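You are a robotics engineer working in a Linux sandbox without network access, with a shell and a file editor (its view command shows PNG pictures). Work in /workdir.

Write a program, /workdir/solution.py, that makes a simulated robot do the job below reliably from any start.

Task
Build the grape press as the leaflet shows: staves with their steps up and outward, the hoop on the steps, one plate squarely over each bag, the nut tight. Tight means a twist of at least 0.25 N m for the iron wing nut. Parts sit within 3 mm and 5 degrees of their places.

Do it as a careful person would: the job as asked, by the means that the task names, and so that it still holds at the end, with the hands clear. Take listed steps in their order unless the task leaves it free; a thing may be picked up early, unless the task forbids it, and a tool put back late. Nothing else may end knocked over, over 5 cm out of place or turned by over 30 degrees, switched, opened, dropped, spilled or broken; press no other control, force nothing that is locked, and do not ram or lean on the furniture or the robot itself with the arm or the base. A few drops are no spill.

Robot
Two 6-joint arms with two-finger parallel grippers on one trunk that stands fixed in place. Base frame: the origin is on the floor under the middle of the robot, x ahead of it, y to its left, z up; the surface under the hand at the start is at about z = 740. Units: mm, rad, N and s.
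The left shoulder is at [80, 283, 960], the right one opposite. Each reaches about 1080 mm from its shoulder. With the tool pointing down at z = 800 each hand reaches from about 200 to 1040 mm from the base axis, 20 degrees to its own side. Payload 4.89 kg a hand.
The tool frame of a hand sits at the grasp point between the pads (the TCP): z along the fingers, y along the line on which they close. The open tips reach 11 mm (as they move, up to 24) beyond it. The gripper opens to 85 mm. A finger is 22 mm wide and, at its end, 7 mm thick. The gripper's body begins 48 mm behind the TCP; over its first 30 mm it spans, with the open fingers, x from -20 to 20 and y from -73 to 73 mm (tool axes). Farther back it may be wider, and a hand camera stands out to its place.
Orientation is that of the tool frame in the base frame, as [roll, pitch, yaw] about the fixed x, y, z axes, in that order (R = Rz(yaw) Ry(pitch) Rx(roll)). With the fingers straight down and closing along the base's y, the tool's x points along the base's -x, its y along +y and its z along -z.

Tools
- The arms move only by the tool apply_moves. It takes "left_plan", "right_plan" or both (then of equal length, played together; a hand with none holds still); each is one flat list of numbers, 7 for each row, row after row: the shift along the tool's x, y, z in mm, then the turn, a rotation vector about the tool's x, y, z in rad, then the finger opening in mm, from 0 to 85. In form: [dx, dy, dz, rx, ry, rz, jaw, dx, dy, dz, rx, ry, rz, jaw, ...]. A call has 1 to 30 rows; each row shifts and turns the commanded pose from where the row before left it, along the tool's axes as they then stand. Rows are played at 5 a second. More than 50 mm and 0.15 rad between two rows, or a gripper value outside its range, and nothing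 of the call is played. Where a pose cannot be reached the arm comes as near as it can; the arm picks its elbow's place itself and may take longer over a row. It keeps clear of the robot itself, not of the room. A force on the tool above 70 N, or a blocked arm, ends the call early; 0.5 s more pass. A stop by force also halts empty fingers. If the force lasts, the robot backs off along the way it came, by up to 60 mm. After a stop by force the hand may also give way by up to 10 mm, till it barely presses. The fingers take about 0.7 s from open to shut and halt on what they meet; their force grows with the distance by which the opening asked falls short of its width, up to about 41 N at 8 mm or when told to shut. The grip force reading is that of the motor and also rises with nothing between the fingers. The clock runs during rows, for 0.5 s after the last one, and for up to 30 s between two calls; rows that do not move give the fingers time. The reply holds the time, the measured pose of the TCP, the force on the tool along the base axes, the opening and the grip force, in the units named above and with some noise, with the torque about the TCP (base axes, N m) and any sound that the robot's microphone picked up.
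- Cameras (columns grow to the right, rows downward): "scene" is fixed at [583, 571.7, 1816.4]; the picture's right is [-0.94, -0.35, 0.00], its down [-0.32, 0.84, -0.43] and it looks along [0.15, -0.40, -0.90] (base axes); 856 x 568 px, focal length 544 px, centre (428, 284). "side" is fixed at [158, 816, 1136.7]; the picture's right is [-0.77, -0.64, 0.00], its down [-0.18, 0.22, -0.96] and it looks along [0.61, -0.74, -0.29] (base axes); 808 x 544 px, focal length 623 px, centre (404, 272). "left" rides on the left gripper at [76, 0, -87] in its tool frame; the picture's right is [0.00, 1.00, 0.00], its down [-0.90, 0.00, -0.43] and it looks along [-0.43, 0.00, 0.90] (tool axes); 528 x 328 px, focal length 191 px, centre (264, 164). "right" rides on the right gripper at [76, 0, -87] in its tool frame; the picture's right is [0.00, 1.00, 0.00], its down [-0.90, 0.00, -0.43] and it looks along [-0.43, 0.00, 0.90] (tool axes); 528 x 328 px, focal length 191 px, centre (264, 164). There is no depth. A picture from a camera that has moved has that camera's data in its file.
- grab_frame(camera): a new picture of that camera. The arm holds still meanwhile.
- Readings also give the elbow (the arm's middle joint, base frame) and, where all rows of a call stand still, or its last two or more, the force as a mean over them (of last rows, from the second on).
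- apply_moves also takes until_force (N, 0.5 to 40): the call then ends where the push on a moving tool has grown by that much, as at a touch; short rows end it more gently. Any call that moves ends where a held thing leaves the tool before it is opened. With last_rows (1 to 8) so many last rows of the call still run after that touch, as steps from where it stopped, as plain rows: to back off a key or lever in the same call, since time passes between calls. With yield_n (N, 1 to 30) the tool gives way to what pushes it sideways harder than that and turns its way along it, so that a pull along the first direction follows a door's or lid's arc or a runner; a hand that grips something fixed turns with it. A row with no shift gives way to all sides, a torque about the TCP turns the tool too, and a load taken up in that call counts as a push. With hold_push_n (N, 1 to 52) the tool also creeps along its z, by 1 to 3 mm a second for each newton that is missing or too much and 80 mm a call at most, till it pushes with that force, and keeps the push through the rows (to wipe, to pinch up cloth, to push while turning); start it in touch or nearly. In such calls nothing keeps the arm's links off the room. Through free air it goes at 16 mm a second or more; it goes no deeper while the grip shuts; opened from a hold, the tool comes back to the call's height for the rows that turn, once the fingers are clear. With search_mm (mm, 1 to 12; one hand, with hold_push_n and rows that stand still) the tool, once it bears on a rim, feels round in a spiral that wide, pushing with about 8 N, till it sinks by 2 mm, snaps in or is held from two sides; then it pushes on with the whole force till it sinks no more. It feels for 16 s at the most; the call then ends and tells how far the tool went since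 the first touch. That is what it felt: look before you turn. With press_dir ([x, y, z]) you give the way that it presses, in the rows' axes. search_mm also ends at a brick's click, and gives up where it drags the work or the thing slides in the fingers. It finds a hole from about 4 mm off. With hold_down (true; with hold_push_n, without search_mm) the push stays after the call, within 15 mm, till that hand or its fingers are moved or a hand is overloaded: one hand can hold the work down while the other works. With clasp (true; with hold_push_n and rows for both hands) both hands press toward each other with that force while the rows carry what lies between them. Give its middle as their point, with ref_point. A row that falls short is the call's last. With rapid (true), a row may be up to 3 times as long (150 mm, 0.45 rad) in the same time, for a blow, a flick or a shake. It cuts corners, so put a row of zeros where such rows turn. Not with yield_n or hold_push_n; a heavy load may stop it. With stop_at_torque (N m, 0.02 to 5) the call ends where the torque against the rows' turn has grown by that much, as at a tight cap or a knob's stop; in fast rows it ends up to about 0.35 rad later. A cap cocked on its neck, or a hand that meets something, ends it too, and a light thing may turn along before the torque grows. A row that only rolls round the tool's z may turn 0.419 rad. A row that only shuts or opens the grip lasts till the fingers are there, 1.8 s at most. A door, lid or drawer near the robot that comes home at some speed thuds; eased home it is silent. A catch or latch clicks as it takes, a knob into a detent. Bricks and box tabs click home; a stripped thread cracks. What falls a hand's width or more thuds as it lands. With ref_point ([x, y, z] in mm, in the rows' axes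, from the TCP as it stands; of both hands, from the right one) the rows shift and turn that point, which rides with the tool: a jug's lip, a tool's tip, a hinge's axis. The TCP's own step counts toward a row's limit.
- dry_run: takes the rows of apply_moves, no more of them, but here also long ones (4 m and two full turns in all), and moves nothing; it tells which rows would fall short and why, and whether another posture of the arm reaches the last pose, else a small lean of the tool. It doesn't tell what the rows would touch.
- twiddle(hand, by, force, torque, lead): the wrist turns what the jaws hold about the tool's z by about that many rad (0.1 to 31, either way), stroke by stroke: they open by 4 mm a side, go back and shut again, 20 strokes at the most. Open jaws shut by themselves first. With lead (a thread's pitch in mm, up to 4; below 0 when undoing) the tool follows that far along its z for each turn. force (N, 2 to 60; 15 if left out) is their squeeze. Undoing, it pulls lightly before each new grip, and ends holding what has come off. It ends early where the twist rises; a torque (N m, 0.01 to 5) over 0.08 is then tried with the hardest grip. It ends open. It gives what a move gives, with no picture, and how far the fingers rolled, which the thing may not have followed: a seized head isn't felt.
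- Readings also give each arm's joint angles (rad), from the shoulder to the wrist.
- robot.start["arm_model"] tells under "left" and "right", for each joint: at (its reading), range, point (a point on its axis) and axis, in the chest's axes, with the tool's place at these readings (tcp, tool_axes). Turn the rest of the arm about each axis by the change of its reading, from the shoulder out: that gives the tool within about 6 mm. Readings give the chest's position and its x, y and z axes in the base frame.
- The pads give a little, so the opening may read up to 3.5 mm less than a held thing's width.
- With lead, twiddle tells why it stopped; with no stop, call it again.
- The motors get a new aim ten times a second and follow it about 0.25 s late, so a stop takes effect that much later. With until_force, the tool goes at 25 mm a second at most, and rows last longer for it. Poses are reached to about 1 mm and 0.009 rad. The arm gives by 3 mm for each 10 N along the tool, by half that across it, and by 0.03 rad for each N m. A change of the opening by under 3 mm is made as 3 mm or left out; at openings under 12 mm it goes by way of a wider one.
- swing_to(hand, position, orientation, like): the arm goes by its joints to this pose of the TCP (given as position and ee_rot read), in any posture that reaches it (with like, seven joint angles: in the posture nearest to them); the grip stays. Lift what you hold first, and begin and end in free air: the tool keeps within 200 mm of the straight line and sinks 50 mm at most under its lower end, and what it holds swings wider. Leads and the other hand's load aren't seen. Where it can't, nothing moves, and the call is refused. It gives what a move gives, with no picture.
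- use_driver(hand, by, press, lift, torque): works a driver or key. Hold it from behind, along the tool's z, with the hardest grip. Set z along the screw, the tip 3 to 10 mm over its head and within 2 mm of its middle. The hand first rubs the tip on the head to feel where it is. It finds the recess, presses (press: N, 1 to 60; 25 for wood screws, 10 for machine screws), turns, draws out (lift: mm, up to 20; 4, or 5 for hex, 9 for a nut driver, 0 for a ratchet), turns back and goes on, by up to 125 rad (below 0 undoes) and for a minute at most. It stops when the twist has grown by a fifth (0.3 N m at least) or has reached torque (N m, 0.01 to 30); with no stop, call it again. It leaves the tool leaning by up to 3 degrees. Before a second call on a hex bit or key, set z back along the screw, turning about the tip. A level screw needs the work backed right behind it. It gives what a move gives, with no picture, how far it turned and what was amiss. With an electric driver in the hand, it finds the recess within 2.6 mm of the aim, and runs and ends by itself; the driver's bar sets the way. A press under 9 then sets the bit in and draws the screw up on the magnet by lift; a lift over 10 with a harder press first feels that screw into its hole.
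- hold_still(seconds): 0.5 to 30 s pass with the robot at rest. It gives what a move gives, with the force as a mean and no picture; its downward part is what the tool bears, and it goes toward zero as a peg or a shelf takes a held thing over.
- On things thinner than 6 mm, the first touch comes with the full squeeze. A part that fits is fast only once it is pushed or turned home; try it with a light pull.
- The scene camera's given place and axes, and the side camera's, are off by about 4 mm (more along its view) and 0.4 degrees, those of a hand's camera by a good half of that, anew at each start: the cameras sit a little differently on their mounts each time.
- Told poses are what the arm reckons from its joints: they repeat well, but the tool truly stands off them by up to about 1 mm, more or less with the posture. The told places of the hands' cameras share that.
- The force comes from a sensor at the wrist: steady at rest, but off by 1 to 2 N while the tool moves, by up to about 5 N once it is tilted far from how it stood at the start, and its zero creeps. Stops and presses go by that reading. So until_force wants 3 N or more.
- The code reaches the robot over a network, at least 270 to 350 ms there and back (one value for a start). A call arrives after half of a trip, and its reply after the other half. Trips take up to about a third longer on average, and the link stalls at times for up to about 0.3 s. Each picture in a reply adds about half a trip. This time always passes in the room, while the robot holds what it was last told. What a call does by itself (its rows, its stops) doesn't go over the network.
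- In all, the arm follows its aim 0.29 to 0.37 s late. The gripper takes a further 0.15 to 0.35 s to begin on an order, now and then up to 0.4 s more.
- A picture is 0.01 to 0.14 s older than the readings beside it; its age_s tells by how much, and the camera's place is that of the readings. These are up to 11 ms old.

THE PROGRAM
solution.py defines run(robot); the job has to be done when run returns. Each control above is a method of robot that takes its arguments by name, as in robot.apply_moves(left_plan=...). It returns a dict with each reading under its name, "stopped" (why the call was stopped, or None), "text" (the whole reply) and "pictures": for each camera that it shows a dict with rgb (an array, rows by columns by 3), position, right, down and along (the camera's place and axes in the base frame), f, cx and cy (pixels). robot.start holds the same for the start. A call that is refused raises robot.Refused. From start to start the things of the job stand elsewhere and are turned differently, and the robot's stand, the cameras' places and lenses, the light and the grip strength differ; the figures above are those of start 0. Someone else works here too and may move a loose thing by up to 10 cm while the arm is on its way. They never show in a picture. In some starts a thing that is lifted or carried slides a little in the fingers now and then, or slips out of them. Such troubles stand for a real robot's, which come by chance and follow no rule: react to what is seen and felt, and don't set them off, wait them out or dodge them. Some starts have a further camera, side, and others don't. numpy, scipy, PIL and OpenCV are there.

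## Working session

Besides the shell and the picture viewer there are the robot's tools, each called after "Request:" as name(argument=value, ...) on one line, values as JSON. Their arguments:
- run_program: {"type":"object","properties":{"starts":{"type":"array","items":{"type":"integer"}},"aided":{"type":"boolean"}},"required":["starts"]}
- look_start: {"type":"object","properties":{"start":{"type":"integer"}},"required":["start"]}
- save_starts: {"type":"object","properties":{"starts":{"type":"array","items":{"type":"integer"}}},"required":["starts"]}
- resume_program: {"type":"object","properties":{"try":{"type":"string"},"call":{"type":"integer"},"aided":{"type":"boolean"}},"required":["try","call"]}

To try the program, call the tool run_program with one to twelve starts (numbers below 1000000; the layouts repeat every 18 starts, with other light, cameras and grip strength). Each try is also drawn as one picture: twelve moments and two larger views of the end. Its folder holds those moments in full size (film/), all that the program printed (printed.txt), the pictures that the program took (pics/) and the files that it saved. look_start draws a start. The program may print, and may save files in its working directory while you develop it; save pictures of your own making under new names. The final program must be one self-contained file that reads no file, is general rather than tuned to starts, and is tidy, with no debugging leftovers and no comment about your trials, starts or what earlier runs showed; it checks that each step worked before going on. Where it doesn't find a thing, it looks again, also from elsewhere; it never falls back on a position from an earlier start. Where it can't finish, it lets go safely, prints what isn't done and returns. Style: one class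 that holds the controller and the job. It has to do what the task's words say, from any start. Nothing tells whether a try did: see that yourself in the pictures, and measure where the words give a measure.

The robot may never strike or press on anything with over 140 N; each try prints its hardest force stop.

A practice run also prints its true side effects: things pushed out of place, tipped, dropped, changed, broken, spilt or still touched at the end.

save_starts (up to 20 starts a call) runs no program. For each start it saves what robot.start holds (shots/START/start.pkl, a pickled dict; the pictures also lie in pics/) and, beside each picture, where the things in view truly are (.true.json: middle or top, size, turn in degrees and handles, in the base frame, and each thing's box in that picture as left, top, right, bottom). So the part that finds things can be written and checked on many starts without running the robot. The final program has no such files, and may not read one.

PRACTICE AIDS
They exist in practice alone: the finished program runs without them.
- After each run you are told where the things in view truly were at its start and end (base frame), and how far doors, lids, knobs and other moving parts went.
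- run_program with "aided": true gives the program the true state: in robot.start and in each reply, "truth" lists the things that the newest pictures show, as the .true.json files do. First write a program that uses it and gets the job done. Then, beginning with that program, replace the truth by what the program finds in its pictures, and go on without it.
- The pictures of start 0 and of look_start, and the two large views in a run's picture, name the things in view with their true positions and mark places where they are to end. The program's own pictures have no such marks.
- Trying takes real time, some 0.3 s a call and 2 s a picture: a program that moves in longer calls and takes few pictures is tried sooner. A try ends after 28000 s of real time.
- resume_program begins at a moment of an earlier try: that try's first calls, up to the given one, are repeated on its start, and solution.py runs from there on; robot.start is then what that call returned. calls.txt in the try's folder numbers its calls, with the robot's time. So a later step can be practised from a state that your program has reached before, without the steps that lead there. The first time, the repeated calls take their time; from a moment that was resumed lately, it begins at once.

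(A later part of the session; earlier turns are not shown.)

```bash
            poses = [pointing_down(middle + (ahead - nearer, aside * side, height), yaw * side)
                     for ahead, aside, height, yaw in SURVEY_POSES]
            views = [self.look_from(hand, pose) for pose in poses]
            _, pose = search(views, model("rim"), [57], middle[:2] - 150, middle[:2] + 150, [0])[0]
            for thing in fixed:
                thing.pose = pose
            error = calibrate(views, fixed)
            print("calibrated", hand, round(rate(views, fixed, []), 2), self.press.pose[:2, 3], yaw_of(self.press.pose), error[:3, 3])  #D
            if rate(views, fixed, []) > 0.4:
                self.camera_error[hand] = error
                return views
        raise RuntimeError("the press is not to be made out")

    def find(self, kind, views):
        """Adds the missing things of a kind that the views show."""
        part, found = PARTS[kind], []
        play = (8, 8, 0, 0, 0, 0.15 * (len(part.yaws) > 1))
        rest = [unexplained(view, self.things) for view in views]
        for score, pose in search(rest, model(kind), part.cuts, *self.bounds(), part.yaws,
                                  part.count + 2):
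            hand = "left" if pose[1, 3] > self.press.pose[1, 3] else "right"
            near = [view for view in views if view.camera == hand]
            groups = [[make_thing(kind, pose)]]
            if kind == "rack" and score > 0.5:
                groups = [full_rack(pose @ yawed(turn)) for turn in (0, PI)]
            found += [(score + fit_pose(near, group, self.things, play).share, group)
                      for group in groups]
        print("find", kind, *[round(m, 2) for m, _ in sorted(found, key=lambda item: -item[0])])  #D
        for merit, group in sorted(found, key=lambda item: -item[0]):
            if merit > part.merit and self.missing(kind) and all(
                    gap(group[0].pose, thing.pose)[0] > 30 for thing in self.things):
                self.things += group

    def survey(self):
        """Finds the press, calibrates both hand cameras on it, and finds all other things."""
        views = [self.view_of(*item) for item in self.robot.start["pictures"].items()]
        pose = self.find_press(views)
        self.press, clutter = make_thing("press", pose), make_thing("clutter", pose)
        self.things = [self.press, make_thing("spindle", pose), clutter]
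        views = [view for view in views if view.camera not in HANDS] + self.measure_press("left")
        by_left = self.press.pose
        right_views = self.measure_press("right")
        # Both arms must agree on where the press is.
        self.arm_error["right"] = error = frame((by_left - self.press.pose)[:3, 3])
        self.aim["right"] = error @ self.aim["right"]
        for item in right_views + self.things[:2]:
            item.pose = error @ item.pose
        views += right_views + [self.look_over()]
        for turn in (0.5, -0.5, None):
            self.things = self.others(clutter)
            for kind in PARTS:
                if self.missing(kind) > 0:
                    self.find(kind, views)
            if turn is None or not any(self.missing(kind) > 0 for kind in PARTS):
                break
            self.things.append(clutter)
            views = self.sweep(turn)
        for kind in ("rack", *ORDER):
            if self.missing(kind) > 0:
                raise RuntimeError(f"a {kind} is nowhere to be seen")
        feet = np.vstack([apply(thing.pose, thing.shape.cloud)[:, :2] for thing in self.things])
        self.table = ConvexHull(feet).equations
        self.places = [make_place(kind, [self.press.pose @ goal for goal in goals])
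                       for kind in ORDER for goals in places(kind)]

    def confirm(self, view, thing):
        """Corrects a resting thing's pose from a close view; tells whether it is there."""
        group = self.with_staves(thing.rack) if thing.rack else [thing]
        views, play = [view], (3, 3, 0, 0, 0, 0.06 * (thing.kind != "block"))
        if tilt_of(thing.pose) > 0.01:
            views, play = thing.views + views, (2, 2, 2, 0.04, 0.04, 0.04)
        before = [member.pose for member in group]
        tries = [(np.eye(4), play, FINE, 0.03), (np.eye(4), play, WIDE, 0)]
        tries += [(frame(3.5 * yawed(angle)[:3, 0]), play, FINE, 0) for angle in circle(4)]
        best_fit(views, group, self.known(*group), tries)
        print("confirm", thing.kind, round(rate([view], [thing], self.known(thing)), 2), np.round(gap(before[0], group[0].pose), 3))  #D
        if rate([view], [thing], self.known(thing)) > 0.45:
            return True
        for member, pose in zip(group, before):
            member.pose = pose
        return False

    def identify(self, thing, views, guesses):
        """Fits the thing from each guess of (score, pose); keeps the best and tells its share."""
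        def doubt():
            return 0.3 * (hover(thing, layers) > 6) + 0.2 * overlaps(thing, others)

        others, play = self.known(thing), (4, 4, 4, 0.1, 0.1, 0.1)
        layers = relief(others)
        tries = [(pose @ inv(thing.pose), play, NEAR, score / 3) for score, pose in guesses]
        fit = best_fit(views, [thing], others, tries, doubt=doubt)  #D
        for f, (score, _) in sorted(zip(fit.fits, guesses), key=lambda f: -f[0].merit)[:4]: print("   guess", np.round([score, f.share, f.merit], 2), apply(f.poses[0], thing.shape.middle).round(1), f.poses[0][:3, 2], f.poses[0][:3, 0])  #D
        if False:  #D
            best_fit(views, [thing], others, tries, doubt=doubt)
        middle, back = thing.pose @ frame(thing.shape.middle), inv(thing.pose)
        flips = [about(middle, turn=turn) for turn in (np.zeros(3), *PI * np.eye(3))]
        tries = [(flip @ about(middle, turn=(0, 0, roll)), play, NEAR, 0) for flip in flips
                 for roll in (0, -0.7, 0.7)] + [(np.eye(4), play, FINE, 0.01)]
        tries += [(pose @ back, (4, 4, 0, 0, 0, 0.1), WIDE, 0.05)
                  for flip in flips for pose in lying_poses(thing, flip @ thing.pose)]
        fit = best_fit(views, [thing], others, tries, doubt=doubt)
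        print("   flips", " ".join(f"{f.merit * 100:.0f}" for f in fit.fits))  #D
        if thing.kind in ("bag", "hoop") and thing.pose[2, 2] < 0:
            # These two are the same either way up.
            thing.pose = thing.pose @ about(frame(thing.shape.middle * (0, 0, 1)), turn=(PI, 0, 0))
        if tilt_of(thing.pose) < 0.05:
            level = frame(middle_of(thing)) @ yawed(yaw_of(thing.pose)) @ frame(-thing.shape.middle)
            thing.pose = grounded(thing.shape, level) if level[2, 3] < TABLE + 3 else level
        return fit.share

    def follow_rack(self, rack, views):
        """Finds a rack again, with the staves in it, where it may have been moved."""
        group, part, play = self.with_staves(rack), PARTS["rack"], (8, 8, 0, 0, 0, 0.15)
        rest = [unexplained(view, self.known(*group)) for view in views]
        middle = rack.pose[:2, 3]
        found = search(rest, rack.shape, part.cuts, middle - 280, middle + 280, part.yaws, 2)
        tries = [(pose @ yawed(turn) @ inv(rack.pose), play, WIDE, 0)
                 for _, pose in found for turn in (0, PI)]
        best_fit(views, group, self.known(*group), tries + [(np.eye(4), play, FINE, 0.03)])

    def locate(self, thing):
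        """Finds a thing again, however it lies: round where it was, and all over the table."""
        def ground(points):
            return np.where(self.beyond_table(points) < 150, layers[0][map_cells(points)], 0)

        expected = thing.pose
        for attempt, turn in enumerate(np.arange(4) * 0.6 + self.chance.uniform(-0.4, 0.4)):
            layers, thing.pose = relief(self.known()), expected
            if attempt % 2:
                views, (low, high) = self.sweep(turn - 1), self.bounds()
                self.identify(thing, views, hunt(views, thing.shape, self.known(), (*low, TABLE),
                                                 (*high, TABLE + 130), 4.0, ground))
            spot = middle_of(thing)
            spot[2] = min(layers[2][map_cells(spot)] + 10, TABLE + 130)
            views = self.look_round(spot, turn)
            if thing.rack:
                self.follow_rack(thing.rack, views)
                expected, spot, thing.rack = thing.pose, middle_of(thing), None
                layers = relief(self.known())
            hints = [thing.pose] + [goal for place in self.open_places(thing.kind)
                                    for goal in place.goals[:2] if gap(goal, thing.pose)[0] < 60]
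            low, high = (*(spot[:2] - 180), TABLE), (*(spot[:2] + 180), TABLE + 220)
            guesses = hunt(views, thing.shape, self.known(), low, high, 2.5, ground)
            share = self.identify(thing, views, guesses + [(0.5, pose) for pose in hints])
            print("locate", thing.kind, round(share, 2), middle_of(thing), thing.pose[:3, 2], thing.pose[:3, 0], "spot", spot, "hover", round(hover(thing, layers), 1))  #D
            if share > 0.5:
                if norm((middle_of(thing) - spot)[:2]) < 110:
                    thing.views, thing.lost, thing.astray = views, False, True
                    self.note_place(thing, 2.2)
                    return
                expected = thing.pose
        thing.pose = expected
        raise RuntimeError(f"the {thing.kind} is nowhere to be seen")

    def review(self):
        """Looks whether the staves in the press still stand as they should."""
        staves = [thing for thing in self.things if thing.kind == "stave" and thing.place]
        views = staves and self.look_round(self.press.pose[:3, 3] + (0, 0, 100), PI / 4)
        firm, slack = (0.5, 0.5, 0.3, 0.005, 0.01, 0.01), (2, 2, 2, 0.05, 0.05, 0.05)
        for stave in staves:
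            goal = stave.pose
            tries = [(np.eye(4), firm, FINE, 0.08)]
            tries += [(about(goal, (0, 0, 3), (aside, out, 0)), slack, NEAR, 0)
                      for aside in (-0.1, 0, 0.1) for out in (-0.12, 0, 0.1, 0.2, 0.35)]
            fit = best_fit(views, [stave], self.known(stave), tries, goal)
            print("review", round(fit.share, 2), np.round([fit.fits[0].share, fit.fits[0].merit, fit.merit], 2), np.round(gap(goal, stave.pose), 3))  #D
            if fit.share > 0.35 and sits_at(stave, goal, 3.0):
                stave.pose = goal
            else:
                stave.place, stave.lost = None, True
        self.shaken = False

    # ------------------------------------------------------------ planning moves

    def free_spots(self, thing, layers):
        """Spots on the table with room for the thing, those near it and the robot first."""
        middle, outline = self.press.pose[:3, 3], thing.shape.cloud - thing.shape.middle
        size = max(norm(outline[:, :2], axis=1).max(), 30)
        spots = middle + box(range(-200, 301, 20), range(-560, 561, 20), [0])
        disc = lathe([(radius, 32) for radius in np.linspace(0, size, 6)], circle(16))
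        inside = self.beyond_table(spots) < -size - 25
        spots = spots[inside & (room(layers, spots[:, None] + disc) >= 32)]
        far = sum(weight * norm(spots - point, axis=1)
                  for weight, point in ((1, middle), (1, (450, 0, TABLE)), (2, middle_of(thing))))
        chosen = []
        for spot in spots[np.argsort(far)]:
            if all(norm(spot - other) > 70 for other in chosen):
                chosen.append(spot)
        return chosen[:12] + [apply(thing.home, thing.shape.middle * (1, 1, 0))]

    def relay(self, thing, families, layers):
        """A move to a spot on the table from which the thing's place is easier to reach, or None.

        The thing is set upright. Where no grip turns it that far, it is laid so that the
        next grip can, or else let go at a tilt.
        """
        def onward(attitudes, spot, rest):
            if attitudes is upright:
                move = transfer(takings(grips(thing.kind), thing, rest, layers), thing, rest,
                                self.open_places(thing.kind)[0].releases, layers)
                return move.cost if move else 50
            if attitudes is lying:
                move = transfer(takings(all_grips(thing.kind), thing, rest, layers), thing, rest,
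                                rests(thing, spot, upright, layers), layers)
                return move.cost if move else np.inf
            return self.chance.uniform(0, 2)

        upright = [np.eye(4)]
        lying = [frame(turn=turn_of(pose))
                 for pose in lying_poses(thing, grounded(thing.shape, thing.pose))]
        tilted = [[frame(turn=tilt * yawed(axis)[:3, 0]) for axis in circle(4)]
                  for tilt in (0.5, 1.0)]
        best, least, spots = None, np.inf, self.free_spots(thing, layers)
        for attitudes in (upright, lying, *tilted):
            for count, spot in enumerate(spots):
                if least < 50 and count >= 3:
                    break
                for rest in rests(thing, spot, attitudes, layers):
                    move = transfer(families, thing, thing.pose, [rest], layers)
                    if move and move.cost < least:
                        move.cost += onward(attitudes, spot, rest)
                        if move.cost < least:
                            best, least = move, move.cost
            if best:
                break
        return best

    def direct(self, things, place):
        """The cheapest move that takes one of the first few things into the place, or None."""
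        moves = []
        for thing in things:
            if len(moves) < 3 and tilt_of(thing.pose) < 0.35:
                layers = relief(self.others(thing))
                move = transfer(takings(grips(thing.kind), thing, thing.pose, layers), thing,
                                thing.pose, place.releases, layers)
                if move:
                    move.final = True
                    moves.append(move)
        return min(moves, key=lambda move: move.cost, default=None)

    def choose(self, place):
        """The part to move next towards filling a place, and its move if there is one.

        Parts that lie in the press before their turn come off first.
        """
        later, middle = ORDER[ORDER.index(place.kind) + 1:], self.press.pose[:3, 3]
        early = [thing for thing in self.things if thing.kind in later
                 and thing.pose[2, 3] > TABLE + FLOOR and norm((middle_of(thing) - middle)[:2]) < 110]
        loose = [thing for thing in self.things if thing.kind == place.kind and not thing.place]
        loose.sort(key=lambda thing: (not thing.astray, gap(thing.pose, place.goals[0])[0]))
        if early:
            loose = [max(early, key=lambda thing: middle_of(thing)[2])]
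            loose[0].place = None
        for batch in [[thing] for thing in loose if thing.astray] or [loose]:
            move = None if early else self.direct(batch, place)
            if move:
                return move.thing, move
            for thing in batch:
                layers = relief(self.others(thing))
                families = takings(all_grips(thing.kind), thing, thing.pose, layers)
                move = families and self.relay(thing, families, layers)
                if move:
                    return thing, move
        return loose[0], None

    # ------------------------------------------------------------ picking and placing

    def hoist(self):
        """Lifts the load straight up till it hangs free."""
        hand, thing = self.load.hand, self.load.thing
        rise = headroom(thing, thing.pose, relief(self.others(thing)))
        self.line(hand, lifted(self.aim[hand], LIFT), 10)
        if rise > LIFT + 2:
            self.line(hand, lifted(self.aim[hand], rise - LIFT))

    def pick(self, move):
        hand, thing, back = move.hand, move.thing, frame((0, 0, -BACK_OFF))
        self.jaw[hand] = min(move.opening + SPARE, 85)
        if not self.confirm(self.look_from(hand, thing.pose @ move.grip @ back), thing):
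            raise RuntimeError(f"the {thing.kind} is not where it was")
        tool = thing.pose @ move.grip
        self.line(hand, tool @ back @ frame((0, 0, 8)))
        self.move = move
        thing.balked.append(tool)
        if self.line(hand, tool, until_force=8):
            raise RuntimeError(f"the fingers met something on the way to the {thing.kind}")
        move.held_width = self.set_jaw(hand, 0)
        if not max(move.width - 5, 1) < move.held_width < move.width + (3 if move.final else 6):
            raise RuntimeError(f"the fingers did not close on the {thing.kind}")
        # The pads bring the part to the middle between them.
        move.offset = inv(self.tool(hand)) @ thing.pose
        move.offset[1, 3] = inv(move.grip)[1, 3]
        thing.rack, thing.views, thing.balked, thing.astray = None, [], [], True
        self.load = move
        self.hoist()

    def inspect_load(self, view):
        """Corrects how the held thing sits between the pads; tells whether it was made out."""
        load, thing = self.load, self.load.thing
        thing.pose = taken = view.tool @ load.offset
        pads = view.tool @ frame((0, 0, finger_tip(load.width) - 8))
        firm = (0.3, 0.4, 0.5, 0.0005, 0.007, 0.002)
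        tries = [(frame((0, 0, -drop)), firm, FINE, 0.05 * (drop == 0)) for drop in range(0, 18, 3)]
        if thing.kind == "stave":
            # Slid down to its bevelled end, a stave tips towards a pad.
            slack, drops = (0.3, 0.4, 1.5, 0.03, 0.007, 0.002), (0, 4, 8, 11)
            turns = box((-0.09, -0.03, 0.03, 0.09), [0], [0])
        else:
            slack, drops = (3, 0.4, 3, 0.02, 0.08, 0.04), (0, 6)
            turns = box([0], np.arange(-8, 9) * 0.08, [0])
        tries += [(lifted(about(pads, turn=turn), -drop), slack, NEAR, -0.06)
                  for turn in turns for drop in drops]
        fit = best_fit([view], [thing], self.known(thing), tries, pads)
        d = inv(pads) @ thing.pose @ inv(load.offset) @ inv(view.tool) @ pads  #D
        print("inspect", thing.kind, round(fit.share, 2), d[:3, 3], np.degrees(turn_of(d)), " ".join(f"{q.merit*100:.0f}" for q in fit.fits[:6]), round(max(q.merit for q in fit.fits[6:]), 2))  #D
        if fit.share > 0.35:
            slide = inv(pads) @ thing.pose @ inv(taken) @ pads
            slide[1, 3] = 0
            load.offset = inv(view.tool) @ pads @ slide @ inv(pads) @ taken
        thing.pose = view.tool @ load.offset
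        return fit.share > 0.35

    def press_shift(self, view):
        """How far the press is seen to stand from where it is known to be."""
        group = [make_thing(thing.kind, thing.pose) for thing in self.things[:2]]
        fit_pose([view], group, self.things[2:], (0.15, 0.15, 0, 0, 0, 0), reaches=(2.5, 1.5))
        return group[0].pose @ inv(self.press.pose)

    def seat(self):
        """Carries the held part over its place in the press and lowers it into it."""
        load = self.load
        hand, kind = load.hand, load.thing.kind
        short = HOOP_SLIDE if kind == "hoop" else 0
        force, leeway = (13, 8) if kind == "stave" else (8, 5)
        for _ in range(4):
            over = lifted(load.goal, load.rise) @ inv(load.offset)
            if not joints_for(hand, [over, lifted(over, -load.rise)])[1].all():
                break
            distance, angle = gap(self.aim[hand], over)
            if distance > 4 or angle > 0.05:
                self.travel(hand, over)
            view, before = self.look(hand), load.offset
            if not self.inspect_load(view):
                raise RuntimeError(f"the {kind} has slid in the fingers")
            if gap(before, load.offset)[1] > 0.06:
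                continue
            goal = self.press_shift(view) @ load.goal
            tool = goal @ inv(load.offset)
            self.line(hand, lifted(tool, 14 if short else load.rise - 2), 30)
            miss = frame((goal - self.tool(hand) @ load.offset)[:3, 3] * (0.7, 0.7, 0))
            self.play(hand, [miss @ self.aim[hand]])
            self.line(hand, miss @ lifted(tool, 0 if short else -10), until_force=force)
            print("seat height", round((self.tool(hand) - tool)[2, 3], 2), "end", (inv(goal) @ self.tool(hand) @ load.offset)[:3, 3])  #D
            if (self.tool(hand) - tool)[2, 3] < leeway:
                load.thing.pose = lifted(goal, -short)
                return
            self.line(hand, lifted(tool, load.rise))
            if short:
                break
        raise RuntimeError(f"the {kind} does not go into its place")

    def set_down(self):
        """Carries the held thing over its spot on the table and lowers it till it stands."""
        load = self.load
        tool = load.goal @ inv(load.offset)
        self.travel(load.hand, lifted(tool, load.rise))
        self.line(load.hand, lifted(tool, -10), until_force=5)
        load.thing.pose = load.goal

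    def release(self):
        """Opens the hand that is at a thing, and takes it clear."""
        move, self.move, self.load = self.move, None, None
        hand, layers = move.hand, relief(self.others(move.thing))
        self.set_jaw(hand, max(move.opening, self.jaw[hand]))
        ways = [self.aim[hand] @ frame((0, 0, -BACK_OFF)), lifted(self.aim[hand], BACK_OFF),
                self.aim[hand] @ frame((0, 0, -BACK_OFF / 2))]
        margins = tool_room(hand, np.array(ways), layers, gripper(self.jaw[hand]).cloud)
        self.line(hand, ways[np.minimum(margins, 2).argmax()])

    def put_aside(self):
        """Sets the held thing on a free spot of the table; tells whether there is one."""
        load = self.load
        layers = relief(self.others(load.thing))
        if headroom(load.thing, load.thing.pose, layers, 0) > 5:
            self.hoist()
        self.inspect_load(self.look(load.hand))
        held = Record(hand=load.hand, width=load.width, opening=load.opening,
                      poses=np.array([inv(load.offset)]), costs=np.zeros(1))
        way = self.relay(load.thing, [held], layers)
        if way:
            load.goal, load.rise = way.goal, way.rise + 20
            self.set_down()
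        return bool(way)

    def unload(self):
        """Frees the hand after a step went wrong, without letting anything fall."""
        load = self.load
        if load:
            load.setbacks += 1
            if load.setbacks > 3 or not self.put_aside():
                aim = self.aim[load.hand]
                self.line(load.hand, lifted(aim, TABLE - aim[2, 3]), until_force=5)
        self.release()

    def drag(self, thing):
        """Slides a part that no grip takes into the open, with shut fingers on its top."""
        layers, thing.lost, thing.balked = relief(self.others(thing)), True, []
        ways = [(cost + 3 * ramp(self.beyond_table(middle_of(thing) + shift), -40, 40), shift)
                for cost, shift in ways_out(thing, layers) if thing.astray]
        for _, shift in sorted(ways, key=lambda way: way[0])[:16:2]:
            hand, tool = fingertip_on(thing, shift, layers)
            if hand:
                break
        else:
            raise RuntimeError(f"no grip takes the {thing.kind}")
        print("DRAG", thing.kind, hand, shift, tool[:3, 3], tool[:3, 2])  #D
        self.jaw[hand] = 0
        self.reach(hand, lifted(tool, LIFT))
        self.line(hand, lifted(tool, -6), until_force=5)
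        self.line(hand, lifted(self.aim[hand], -1.5))
        self.line(hand, frame(shift) @ self.aim[hand], until_force=14)
        self.line(hand, lifted(self.aim[hand], LIFT))
        thing.pose, self.shaken = frame(shift) @ thing.pose, True

    def carry_out(self, move):
        """Makes a move; the thing counts as lost till it is seen where it was meant to go."""
        thing = move.thing
        print("MOVE", thing.kind, move.hand, thing.pose[:3, 3], move.goal[:3, 3], "w", move.width, "grip", move.grip[:3, 3], move.grip[:3, 2], "cam", move.grip[:3, 0], "cost", round(move.cost, 2), round(move.rise), move.final)  #D
        thing.lost, last_stave = True, len(self.open_places("stave")) == 1
        self.pick(move)
        if move.final:
            self.seat()
        else:
            self.set_down()
        self.release()
        self.shaken = last_stave or thing.kind == "hoop"
        if self.confirm(self.look(move.hand), thing):
            thing.lost = move.final and not self.note_place(thing, 1.8)

    def advance(self, place):
        """Makes one move towards filling a place."""
        thing, move = self.choose(place)
        if move and (len(thing.balked) < 2 or tilt_of(thing.pose) < 0.1):
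            self.carry_out(move)
        else:
            self.drag(thing)

    def assemble(self):
        """Fills the places in their order, and mends what goes wrong on the way."""
        fewest, patience = np.inf, 0
        while True:
            left = self.open_places(*ORDER)
            if len(left) < fewest:
                fewest, patience = len(left), 40
            patience -= 1
            if patience < 0:
                raise RuntimeError("the work makes no headway")
            lost = [thing for thing in self.things if thing.lost]
            try:
                if self.move:
                    self.shaken = True
                    self.unload()
                elif lost:
                    self.locate(max(lost, key=lambda thing: ORDER.index(thing.kind)))
                elif self.shaken and len(self.open_places("stave", "hoop", "plate")) > 1:
                    self.review()
                elif left:
                    self.advance(left[0])
                else:
                    return
            except self.troubles as trouble:
                print(f"Trying again, as {trouble}.")
                patience -= 1

    # ------------------------------------------------------------ the nut

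    def screw(self, hand, angle, step, **options):
        """Turns the hand by the angle, by at most step a row, and follows the thread."""
        parts = np.linspace(0, angle, int(angle / step) + 2)[1:]
        self.play(hand, [self.aim[hand] @ frame((0, 0, PITCH * part / (2 * PI)), (0, 0, part))
                         for part in parts], **options)

    def stroke(self, hand, nut, tool):
        """Grips the nut and turns it by up to half a turn; tells the twist that it reached."""
        def spin():
            return joints_for(hand, [self.aim[hand]])[0][0, 5]

        def twist():
            return self.reading[hand + "_wrist_torque"][2] - at_rest

        self.line(hand, lifted(tool, 30))
        self.move = Record(hand=hand, thing=nut, opening=42)
        if self.line(hand, tool, until_force=6):
            raise RuntimeError("the fingers met something on the way to the nut")
        at_rest = self.reading[hand + "_wrist_torque"][2]
        if not 27 < self.set_jaw(hand, 0) < 35:
            raise RuntimeError("the fingers did not close on the nut")
        offset, height = inv(self.tool(hand)) @ nut.pose, nut.pose[2, 3] - TABLE
        if height > NUT_LOOSE - 1.5:
            self.line(hand, lifted(tool, -1.5))
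        end = max(spin() - PI, -SPIN_LIMIT)
        step, limit = (0.4, 0.3) if height > NUT_TIGHT + 2.5 else (0.11, 0.15)
        self.screw(hand, spin() - end, step, stop_at_torque=limit)
        print("twist", round(twist(), 2), "spin", round(spin(), 2))  #D
        while spin() > end + 0.02 and twist() < TWIST:
            self.screw(hand, min(0.07, spin() - end), 0.04)
            print("twist", round(twist(), 2), "spin", round(spin(), 2))  #D
        turned = self.tool(hand) @ offset
        nut.pose = frame((*nut.pose[:2, 3], turned[2, 3]), (0, 0, yaw_of(turned)))
        return twist()

    def tighten(self, nut):
        """Turns the nut down the spindle till it is tight on the block."""
        def wound_back():
            tools = [nut.pose @ yawed(turn) @ grip for turn in (0, PI)]
            joints, fine = joints_for(hand, tools)
            return tools[np.where(fine, joints[:, 5], -PI).argmax()]

        grip = pointing_down((0, 0, 7 + finger_tip(32)), PI / 2)
        over = pointing_down(self.press.pose[:3, 3] + (0, 0, NUT_LOOSE + 80))
        hand = max(HANDS, key=lambda hand: joints_for(hand, [over])[0][0, 2])
        nut.pose = frame((*self.press.pose[:2, 3], nut.pose[2, 3]), (0, 0, yaw_of(nut.pose)))
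        twist = 0.0
        for _ in range(26):
            self.jaw[hand] = 42
            view = self.look_from(hand, lifted(wound_back(), 38))
            tries = [(about(nut.pose, turn=(0, 0, turn)), (0, 0, 2, 0, 0, 0.2), NEAR, 0)
                     for turn in circle(20)[:10]]
            best_fit([view], [nut], self.others(nut), tries, nut.pose)
            print("nut", round(rate([view], [nut], self.others(nut)), 2), round(nut.pose[2, 3] - TABLE, 2), round(np.degrees(yaw_of(nut.pose))))  #D
            if twist >= TWIST and nut.pose[2, 3] < TABLE + NUT_TIGHT + 2:
                return
            try:
                if gap(self.aim[hand], wound_back())[1] > 0.3:
                    self.travel(hand, lifted(wound_back(), 38))
                twist = self.stroke(hand, nut, wound_back())
            except self.troubles as trouble:
                print(f"Trying again, as {trouble}.")
            if self.move:
                self.release()
        raise RuntimeError("the nut is not tight")

    # ------------------------------------------------------------ the whole job

    def withdraw(self):
        """Puts down what a hand still holds, and takes both hands clear."""
        for _ in range(5):
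            with suppress(*self.troubles):
                if self.move:
                    self.unload()
        for hand in HANDS:
            with suppress(*self.troubles):
                self.park(hand)

    def build(self):
        try:
            self.survey()
            self.assemble()
            self.tighten(next(thing for thing in self.things if thing.kind == "nut"))
            print("The press is built and the nut is tight.")
        except self.troubles as trouble:
            left = Counter(place.kind for place in self.open_places(*ORDER))
            print(f"Stopped, as {trouble}. Not done:",
                  *(f"placing {count} x {kind}," for kind, count in left.items()),
                  "tightening the nut." if self.places else "the whole job.")
        finally:
            self.withdraw()


def run(robot):
    PressBuilder(robot).build()
E
cat > /tmp/e.py <<'E'
exec(open('/workdir/dev/ed.py').read())
edit('src/e_job.py')
between('''        fit = best_fit(views, [thing], others, tries, doubt=doubt)  #D''','''        middle, back = thing.pose''','''        best_fit(views, [thing], others, tries, doubt=doubt)
        for f, (score, _) in sorted(zip(best_fit.last, guesses), key=lambda f: -f[0].merit)[:4]: print("   guess", np.round([score, f.share, f.merit], 2), apply(f.poses[0], thing.shape.middle).round(1), f.poses[0][:3, 2], f.poses[0][:3, 0])  #D
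''')
rep('''        early = [thing for thing in self.things if thing.kind in later
                 and thing.pose[2, 3] > TABLE + FLOOR and norm((middle_of(thing) - middle)[:2]) < 110]
''','''        early = [thing for thing in self.things
                 if thing.kind in later and thing.pose[2, 3] > TABLE + FLOOR
                 and norm((middle_of(thing) - middle)[:2]) < 110]
''')
save()

edit('src/a_shapes.py')
rep('''SIDE = {"left": 1, "right": -1}
''','''SIDE = {"left": 1, "right": -1}
OTHER = {"left": "right", "right": "left"}
''')
rep('''    if kind == "clutter":
''','''    if kind == "clutter":
        # The space that things may fill while they are not found yet.
''')
rep('''    return make_shape([("blue", lathe([(45, 0), (60, 160)], circle(16)))], 8.0)
''','''    if kind == "jug":
        return make_shape([("blue", lathe([(45, 0), (60, 160)], circle(16)))], 8.0)
    raise ValueError(kind)
''')
save()

edit('src/b_vision.py')
rep('''focal=picture["f"], hand=None, maps=colour_maps(rgb),''','''focal=picture["f"], maps=colour_maps(rgb),''')
rep('''def make_view(picture):
''','''def make_view(picture):
    """A picture made ready for fitting; free marks the pixels that may be used."""
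''')
rep('''    inside, outside = (sample(np.dstack([own, view.maps["table"]]), grid + side * normals[:, None]).T
                       for side in (-1.5, 2))
''','''    maps = np.dstack([own, view.maps["table"]])
    inside, outside = (sample(maps, grid + side * normals[:, None]).T for side in (-1.5, 2))
''')
rep("Record(share=0.0, merit=0.0, seen=0.0)","Record(share=0.0, merit=0.0)")
rep('''                  merit=cover @ hit / (cover.sum() + 15), seen=cover @ outline)
''','''                  merit=cover @ hit / (cover.sum() + 15))


def rate(views, group, others):
    """The share of the things' outline that the views confirm."""
    return fit_pose(views, group, others, np.zeros(6), reaches=[1.5]).share
''')
rep('''                           seen=fit.seen,  #D
''','')
rep("    best.fits = fits  #D","    best.fits = best_fit.last = fits  #D")
rep('''def search(views, shape, rest, heights, low, high, yaws, count=1, cell=3.0):
    """The likeliest poses of a shape lying as in rest, as (score, pose), best first.
''','''def search(views, shape, heights, low, high, yaws, count=1, cell=3.0):
    """The likeliest poses of a shape that stands on the table, as (score, pose), best first.
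''')
rep("norm(apply(rest, shape.cloud)[:, :2], axis=1)","norm(shape.cloud[:, :2], axis=1)")
rep("depths(shape, apply(inv(rest), box(span, span, [height])))","depths(shape, box(span, span, [height]))")
rep("found.append((float(best[i, j]), pose @ rest))","found.append((float(best[i, j]), pose))")
save()

edit('src/c_arm.py')
rep('''    x, y = (np.clip(points[..., i] - MAP_LOW[i], 0, MAP_SIZE[i] - 1).astype(np.int32) for i in (0, 1))
''','''    x, y = (np.clip(points[..., i] - MAP_LOW[i], 0, MAP_SIZE[i] - 1).astype(np.int32)
            for i in (0, 1))
''')
save()

edit('src/d_grips.py')
between('def make_thing(kind, pose):','def middle_of','''def make_thing(kind, pose):
    """A thing on the table or in the press.

    It is lost while its pose is in doubt, and astray once it has left its first place.
    views are the last ones that showed it, and balked the tool poses that failed to take it.
    """
    return Record(kind=kind, shape=model(kind), pose=pose, home=pose, rack=None, place=None,
                  lost=False, astray=False, views=[], balked=[])


def full_rack(pose):
    """A rack, followed by the six staves in it."""
    rack = make_thing("rack", pose)
    staves = [make_thing("stave", pose @ frame((slot * RACK_PITCH, 0, RACK_FLOOR)))
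              for slot in np.arange(6) - 2.5]
    for stave in staves:
        stave.rack = rack
    return [rack] + staves


def make_place(kind, goals):
    """A place in the press: the equal poses that fill it, and those to let the part go in."""
    short = HOOP_SLIDE if kind == "hoop" else 0
    return Record(kind=kind, goals=goals, releases=[lifted(goal, short) for goal in goals])


''')
rep('''def pointing_down(''','''def rests(thing, spot, attitudes, layers):
    """The poses, at all yaws, in which a part in one of these attitudes has room on a spot."""
    poses = [grounded(thing.shape, frame(spot, (0, 0, yaw + yaw_of(thing.home))) @ attitude
                      @ frame(-thing.shape.middle)) for yaw in circle(12) for attitude in attitudes]
    return [pose for pose in poses
            if layers[2][map_cells(apply(pose, thing.shape.cloud))].max() < TABLE + 7]


def pointing_down(''')
rep('''        return [pinches(43, 52, [((39.7, aside, 17), yaw, lean,
                                  (lean - 0.2) ** 2 + (aside / 14) ** 2 + np.sin(yaw) * lean * aside / 10)
                                 for yaw, lean, aside in every(across, leans, range(-24, 25, 4))])]
''','''        return [pinches(43, 52, [((39.7, aside, 17), yaw, lean, (lean - 0.2) ** 2
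                                  + (aside / 14) ** 2 + np.sin(yaw) * lean * aside / 10)
                                 for yaw, lean, aside in every(across, leans, range(-24, 25, 4))])]
''')
rep('''        "hoop": [(5, "x", [(0, 95.5, 8)], (0, PI)), (3, "x", [(80.9, 0, 8)], circle(24)), (16, "z", [(80.9, 0, 8)], circle(12))],
''','''        "hoop": [(5, "x", [(0, 95.5, 8)], (0, PI)), (3, "x", [(80.9, 0, 8)], circle(24)),
                 (16, "z", [(80.9, 0, 8)], circle(12))],
''')
rep("cost=costs.min(), final=False)","cost=costs.min(), final=False, setbacks=0)")
rep('''for shut fingers that slide a part by its top, or None."""''','''for shut fingers that slide a part by its top, or two Nones."""''')
rep('''    if not len(tops):
        return None
''','''    if not len(tops):
        return None, None
''')
rep("if np.isfinite(costs.min()) else None\n","if np.isfinite(costs.min()) else (None, None)\n")
rep('''        # Across wall and lug: held by the lug's sides alone, the hoop turns down in a weak grip.
''','''        # Across wall and lug, so that the hoop's weight can't turn it between the pads.
''')
save()
edit('dev/x_drop.py')
rep("b.places.remove(b.open_places(t.kind)[0]);","p=b.open_places(t.kind)[0];b.places=[q for q in b.places if q is not p];")
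between("    def my_choose(place):","    def my_locate","""    def my_drag(t):
        t.nogrip=getattr(t,'nogrip',0)+1
        if t.nogrip>4: return skip(t,'no grip')
        return drag(t)
""")
rep("play,seat,choose,locate=b.play,b.seat,b.choose,b.locate","play,seat,drag,locate=b.play,b.seat,b.drag,b.locate")
rep("b.seat,b.choose,b.locate=my_seat,my_choose,my_locate","b.seat,b.drag,b.locate=my_seat,my_drag,my_locate")
rep("DROP=dict(bag=0.3,stave=0.65,hoop=0.8,plate=0.7,block=0.7,nut=0.8)","DROP=dict(bag=0.25,stave=0.15,hoop=0.8,plate=0.6,block=0.7,nut=0.8)")
rep("    except KeyError: b.withdraw()","    except KeyError: pass")
save()
edit('dev/snap.py')
rep("    d['reading']=","    saved=[(t,t.views) for t in b.things]\n    for t in b.things: t.views=[]\n    d['reading']=")
rep("P(f).dump(d);return","P(f).dump(d)\n    for t,v in saved: t.views=v\n    return")
save()
E
python /tmp/e.py && ./build.sh final && awk 'length>100{print FILENAME": "FNR": "length}' solution.py; cat > dev/lint.py <<'E'
import ast,builtins,re,sys
src=open('/workdir/solution.py').read();tree=ast.parse(src)
defs=set()
for n in ast.walk(tree):
    if isinstance(n,(ast.FunctionDef,ast.ClassDef)): defs.add(n.name)
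    if isinstance(n,ast.Name) and isinstance(n.ctx,ast.Store): defs.add(n.id)
    if isinstance(n,ast.arg): defs.add(n.arg)
    if isinstance(n,ast.alias): defs.add((n.asname or n.name).split('.')[0])
    if isinstance(n,ast.ExceptHandler) and n.name: defs.add(n.name)
loads={n.id for n in ast.walk(tree) if isinstance(n,ast.Name) and isinstance(n.ctx,ast.Load)}|{n.attr for n in ast.walk(tree) if isinstance(n,ast.Attribute) and isinstance(n.ctx,ast.Load)}
print('undefined',{n.id for n in ast.walk(tree) if isinstance(n,ast.Name)}-defs-set(dir(builtins)))
print('unused',defs-loads)
for f in ast.walk(tree):
    if isinstance(f,ast.FunctionDef):
        st={n.id for n in ast.walk(f) if isinstance(n,ast.Name) and isinstance(n.ctx,ast.Store)}|{a.arg for a in f.args.args};ld={n.id for n in ast.walk(f) if isinstance(n,ast.Name) and isinstance(n.ctx,ast.Load)}
        if st-ld-{'_'}: print(f.name,st-ld-{'_'})
kw={k.arg for n in ast.walk(tree) if isinstance(n,ast.Call) and getattr(n.func,'id','')=='Record' for k in n.keywords if k.arg}
print('unread fields',kw-loads)
E
python dev/lint.py; cat dev/snap.py | head -16
```

```text
1895 solution.py
undefined set()
unused {'run', '_', '__init__'}
unread fields set()

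import pickle as _pk, io as _io
KINDS_=('press','spindle','stave','rack','bag','hoop','plate','block','nut','leaflet','jug')
def snapshot(b):
    ids={id(model(k)):k for k in KINDS_}
    class P(_pk.Pickler):
        def persistent_id(s,o): return ids.get(id(o))
    f=_io.BytesIO();d={k:v for k,v in vars(b).items() if k not in('robot','troubles') and not callable(v)}
    saved=[(t,t.views) for t in b.things]
    for t in b.things: t.views=[]
    d['reading']={k:v for k,v in d['reading'].items() if k!='pictures'}
    P(f).dump(d)
    for t,v in saved: t.views=v
    return f.getvalue()
def restore(b,data):
    class U(_pk.Unpickler):
```

```bash
cd /workdir && ls && ls dev src runs && cat build.sh && wc -l src/*.py solution.py
```

```text
__pycache__
build.sh
dev
pics
runs
shots
solution.py
src
src_v1
src_v2
src_v3
src_v4
start0
dev:
bagdata.pkl
base.py
cache_007_start0.pkl
cache_008_start1.pkl
cache_008_start11.pkl
cache_008_start13.pkl
cache_008_start16.pkl
cache_008_start5.pkl
cache_008_start6.pkl
cache_008_start9.pkl
coarse.pkl
ed.py
eng.py
fit0.pkl
fit0.py
fit_bag.py
fit_bag2.py
geo.py
grip0.py
hook.py
lib0.py
lint.py
meas.py
mkres.py
mont.py
pcache_018_start20.pkl
pcache_018_start35.pkl
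pics.py
res.py
snap.py
solution_018.py
solution_022.py
sum.sh
t1.py
t2.py
t3.py
t4.py
t5.py
t6.py
t7.py
t_bag.py
t_cal.py
t_cal2.py
t_clear.py
t_col.py
t_find.py
t_hover.py
t_insp.py
t_lie.py
t_loc.py
t_look.py
t_plan.py
t_search.py
t_slide.py
t_x.py
x_cases.py
x_drop.py
x_go.py
x_ins.py
x_nut.py
x_nut2.py
x_nut3.py
x_rec.py

runs:
002_start1
003_start0
004_start0
005_start0
006_start0
006_start1
007_start0
008_start1
008_start11
008_start13
008_start16
008_start2
008_start5
008_start6
008_start9
009_start0
009_start2
010_start0
011_start0
011_start16
011_start2
011_start9
012_start16
012_start2
013_start16
014_start16
015_start16
016_start3
016_start4
016_start7
016_start8
017_start10
017_start12
017_start14
017_start15
018_start18
018_start19
018_start20
018_start35
019_start10
019_start12
019_start14
019_start15
020_start1
020_start17
020_start5
020_start6
021_start6
022_start21
022_start22
022_start23
022_start24
022_start25
022_start26
022_start27
022_start28
023_start0
023_start11
023_start13
023_start2
024_start13
025_start0
026_start2

src:
a_shapes.py
b_vision.py
c_arm.py
d_grips.py
e_job.py
#!/bin/bash
# ./build.sh [final | extra dev files]
cd /workdir
if [ "$1" = final ]; then cat src/*.py | grep -v '#D$' > solution.py; else cat src/*.py dev/snap.py dev/hook.py "$@" > solution.py; fi
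python -m py_compile solution.py && wc -l solution.py
   256 src/a_shapes.py
   380 src/b_vision.py
   163 src/c_arm.py
   295 src/d_grips.py
   818 src/e_job.py
  1895 solution.py
  3807 total
```

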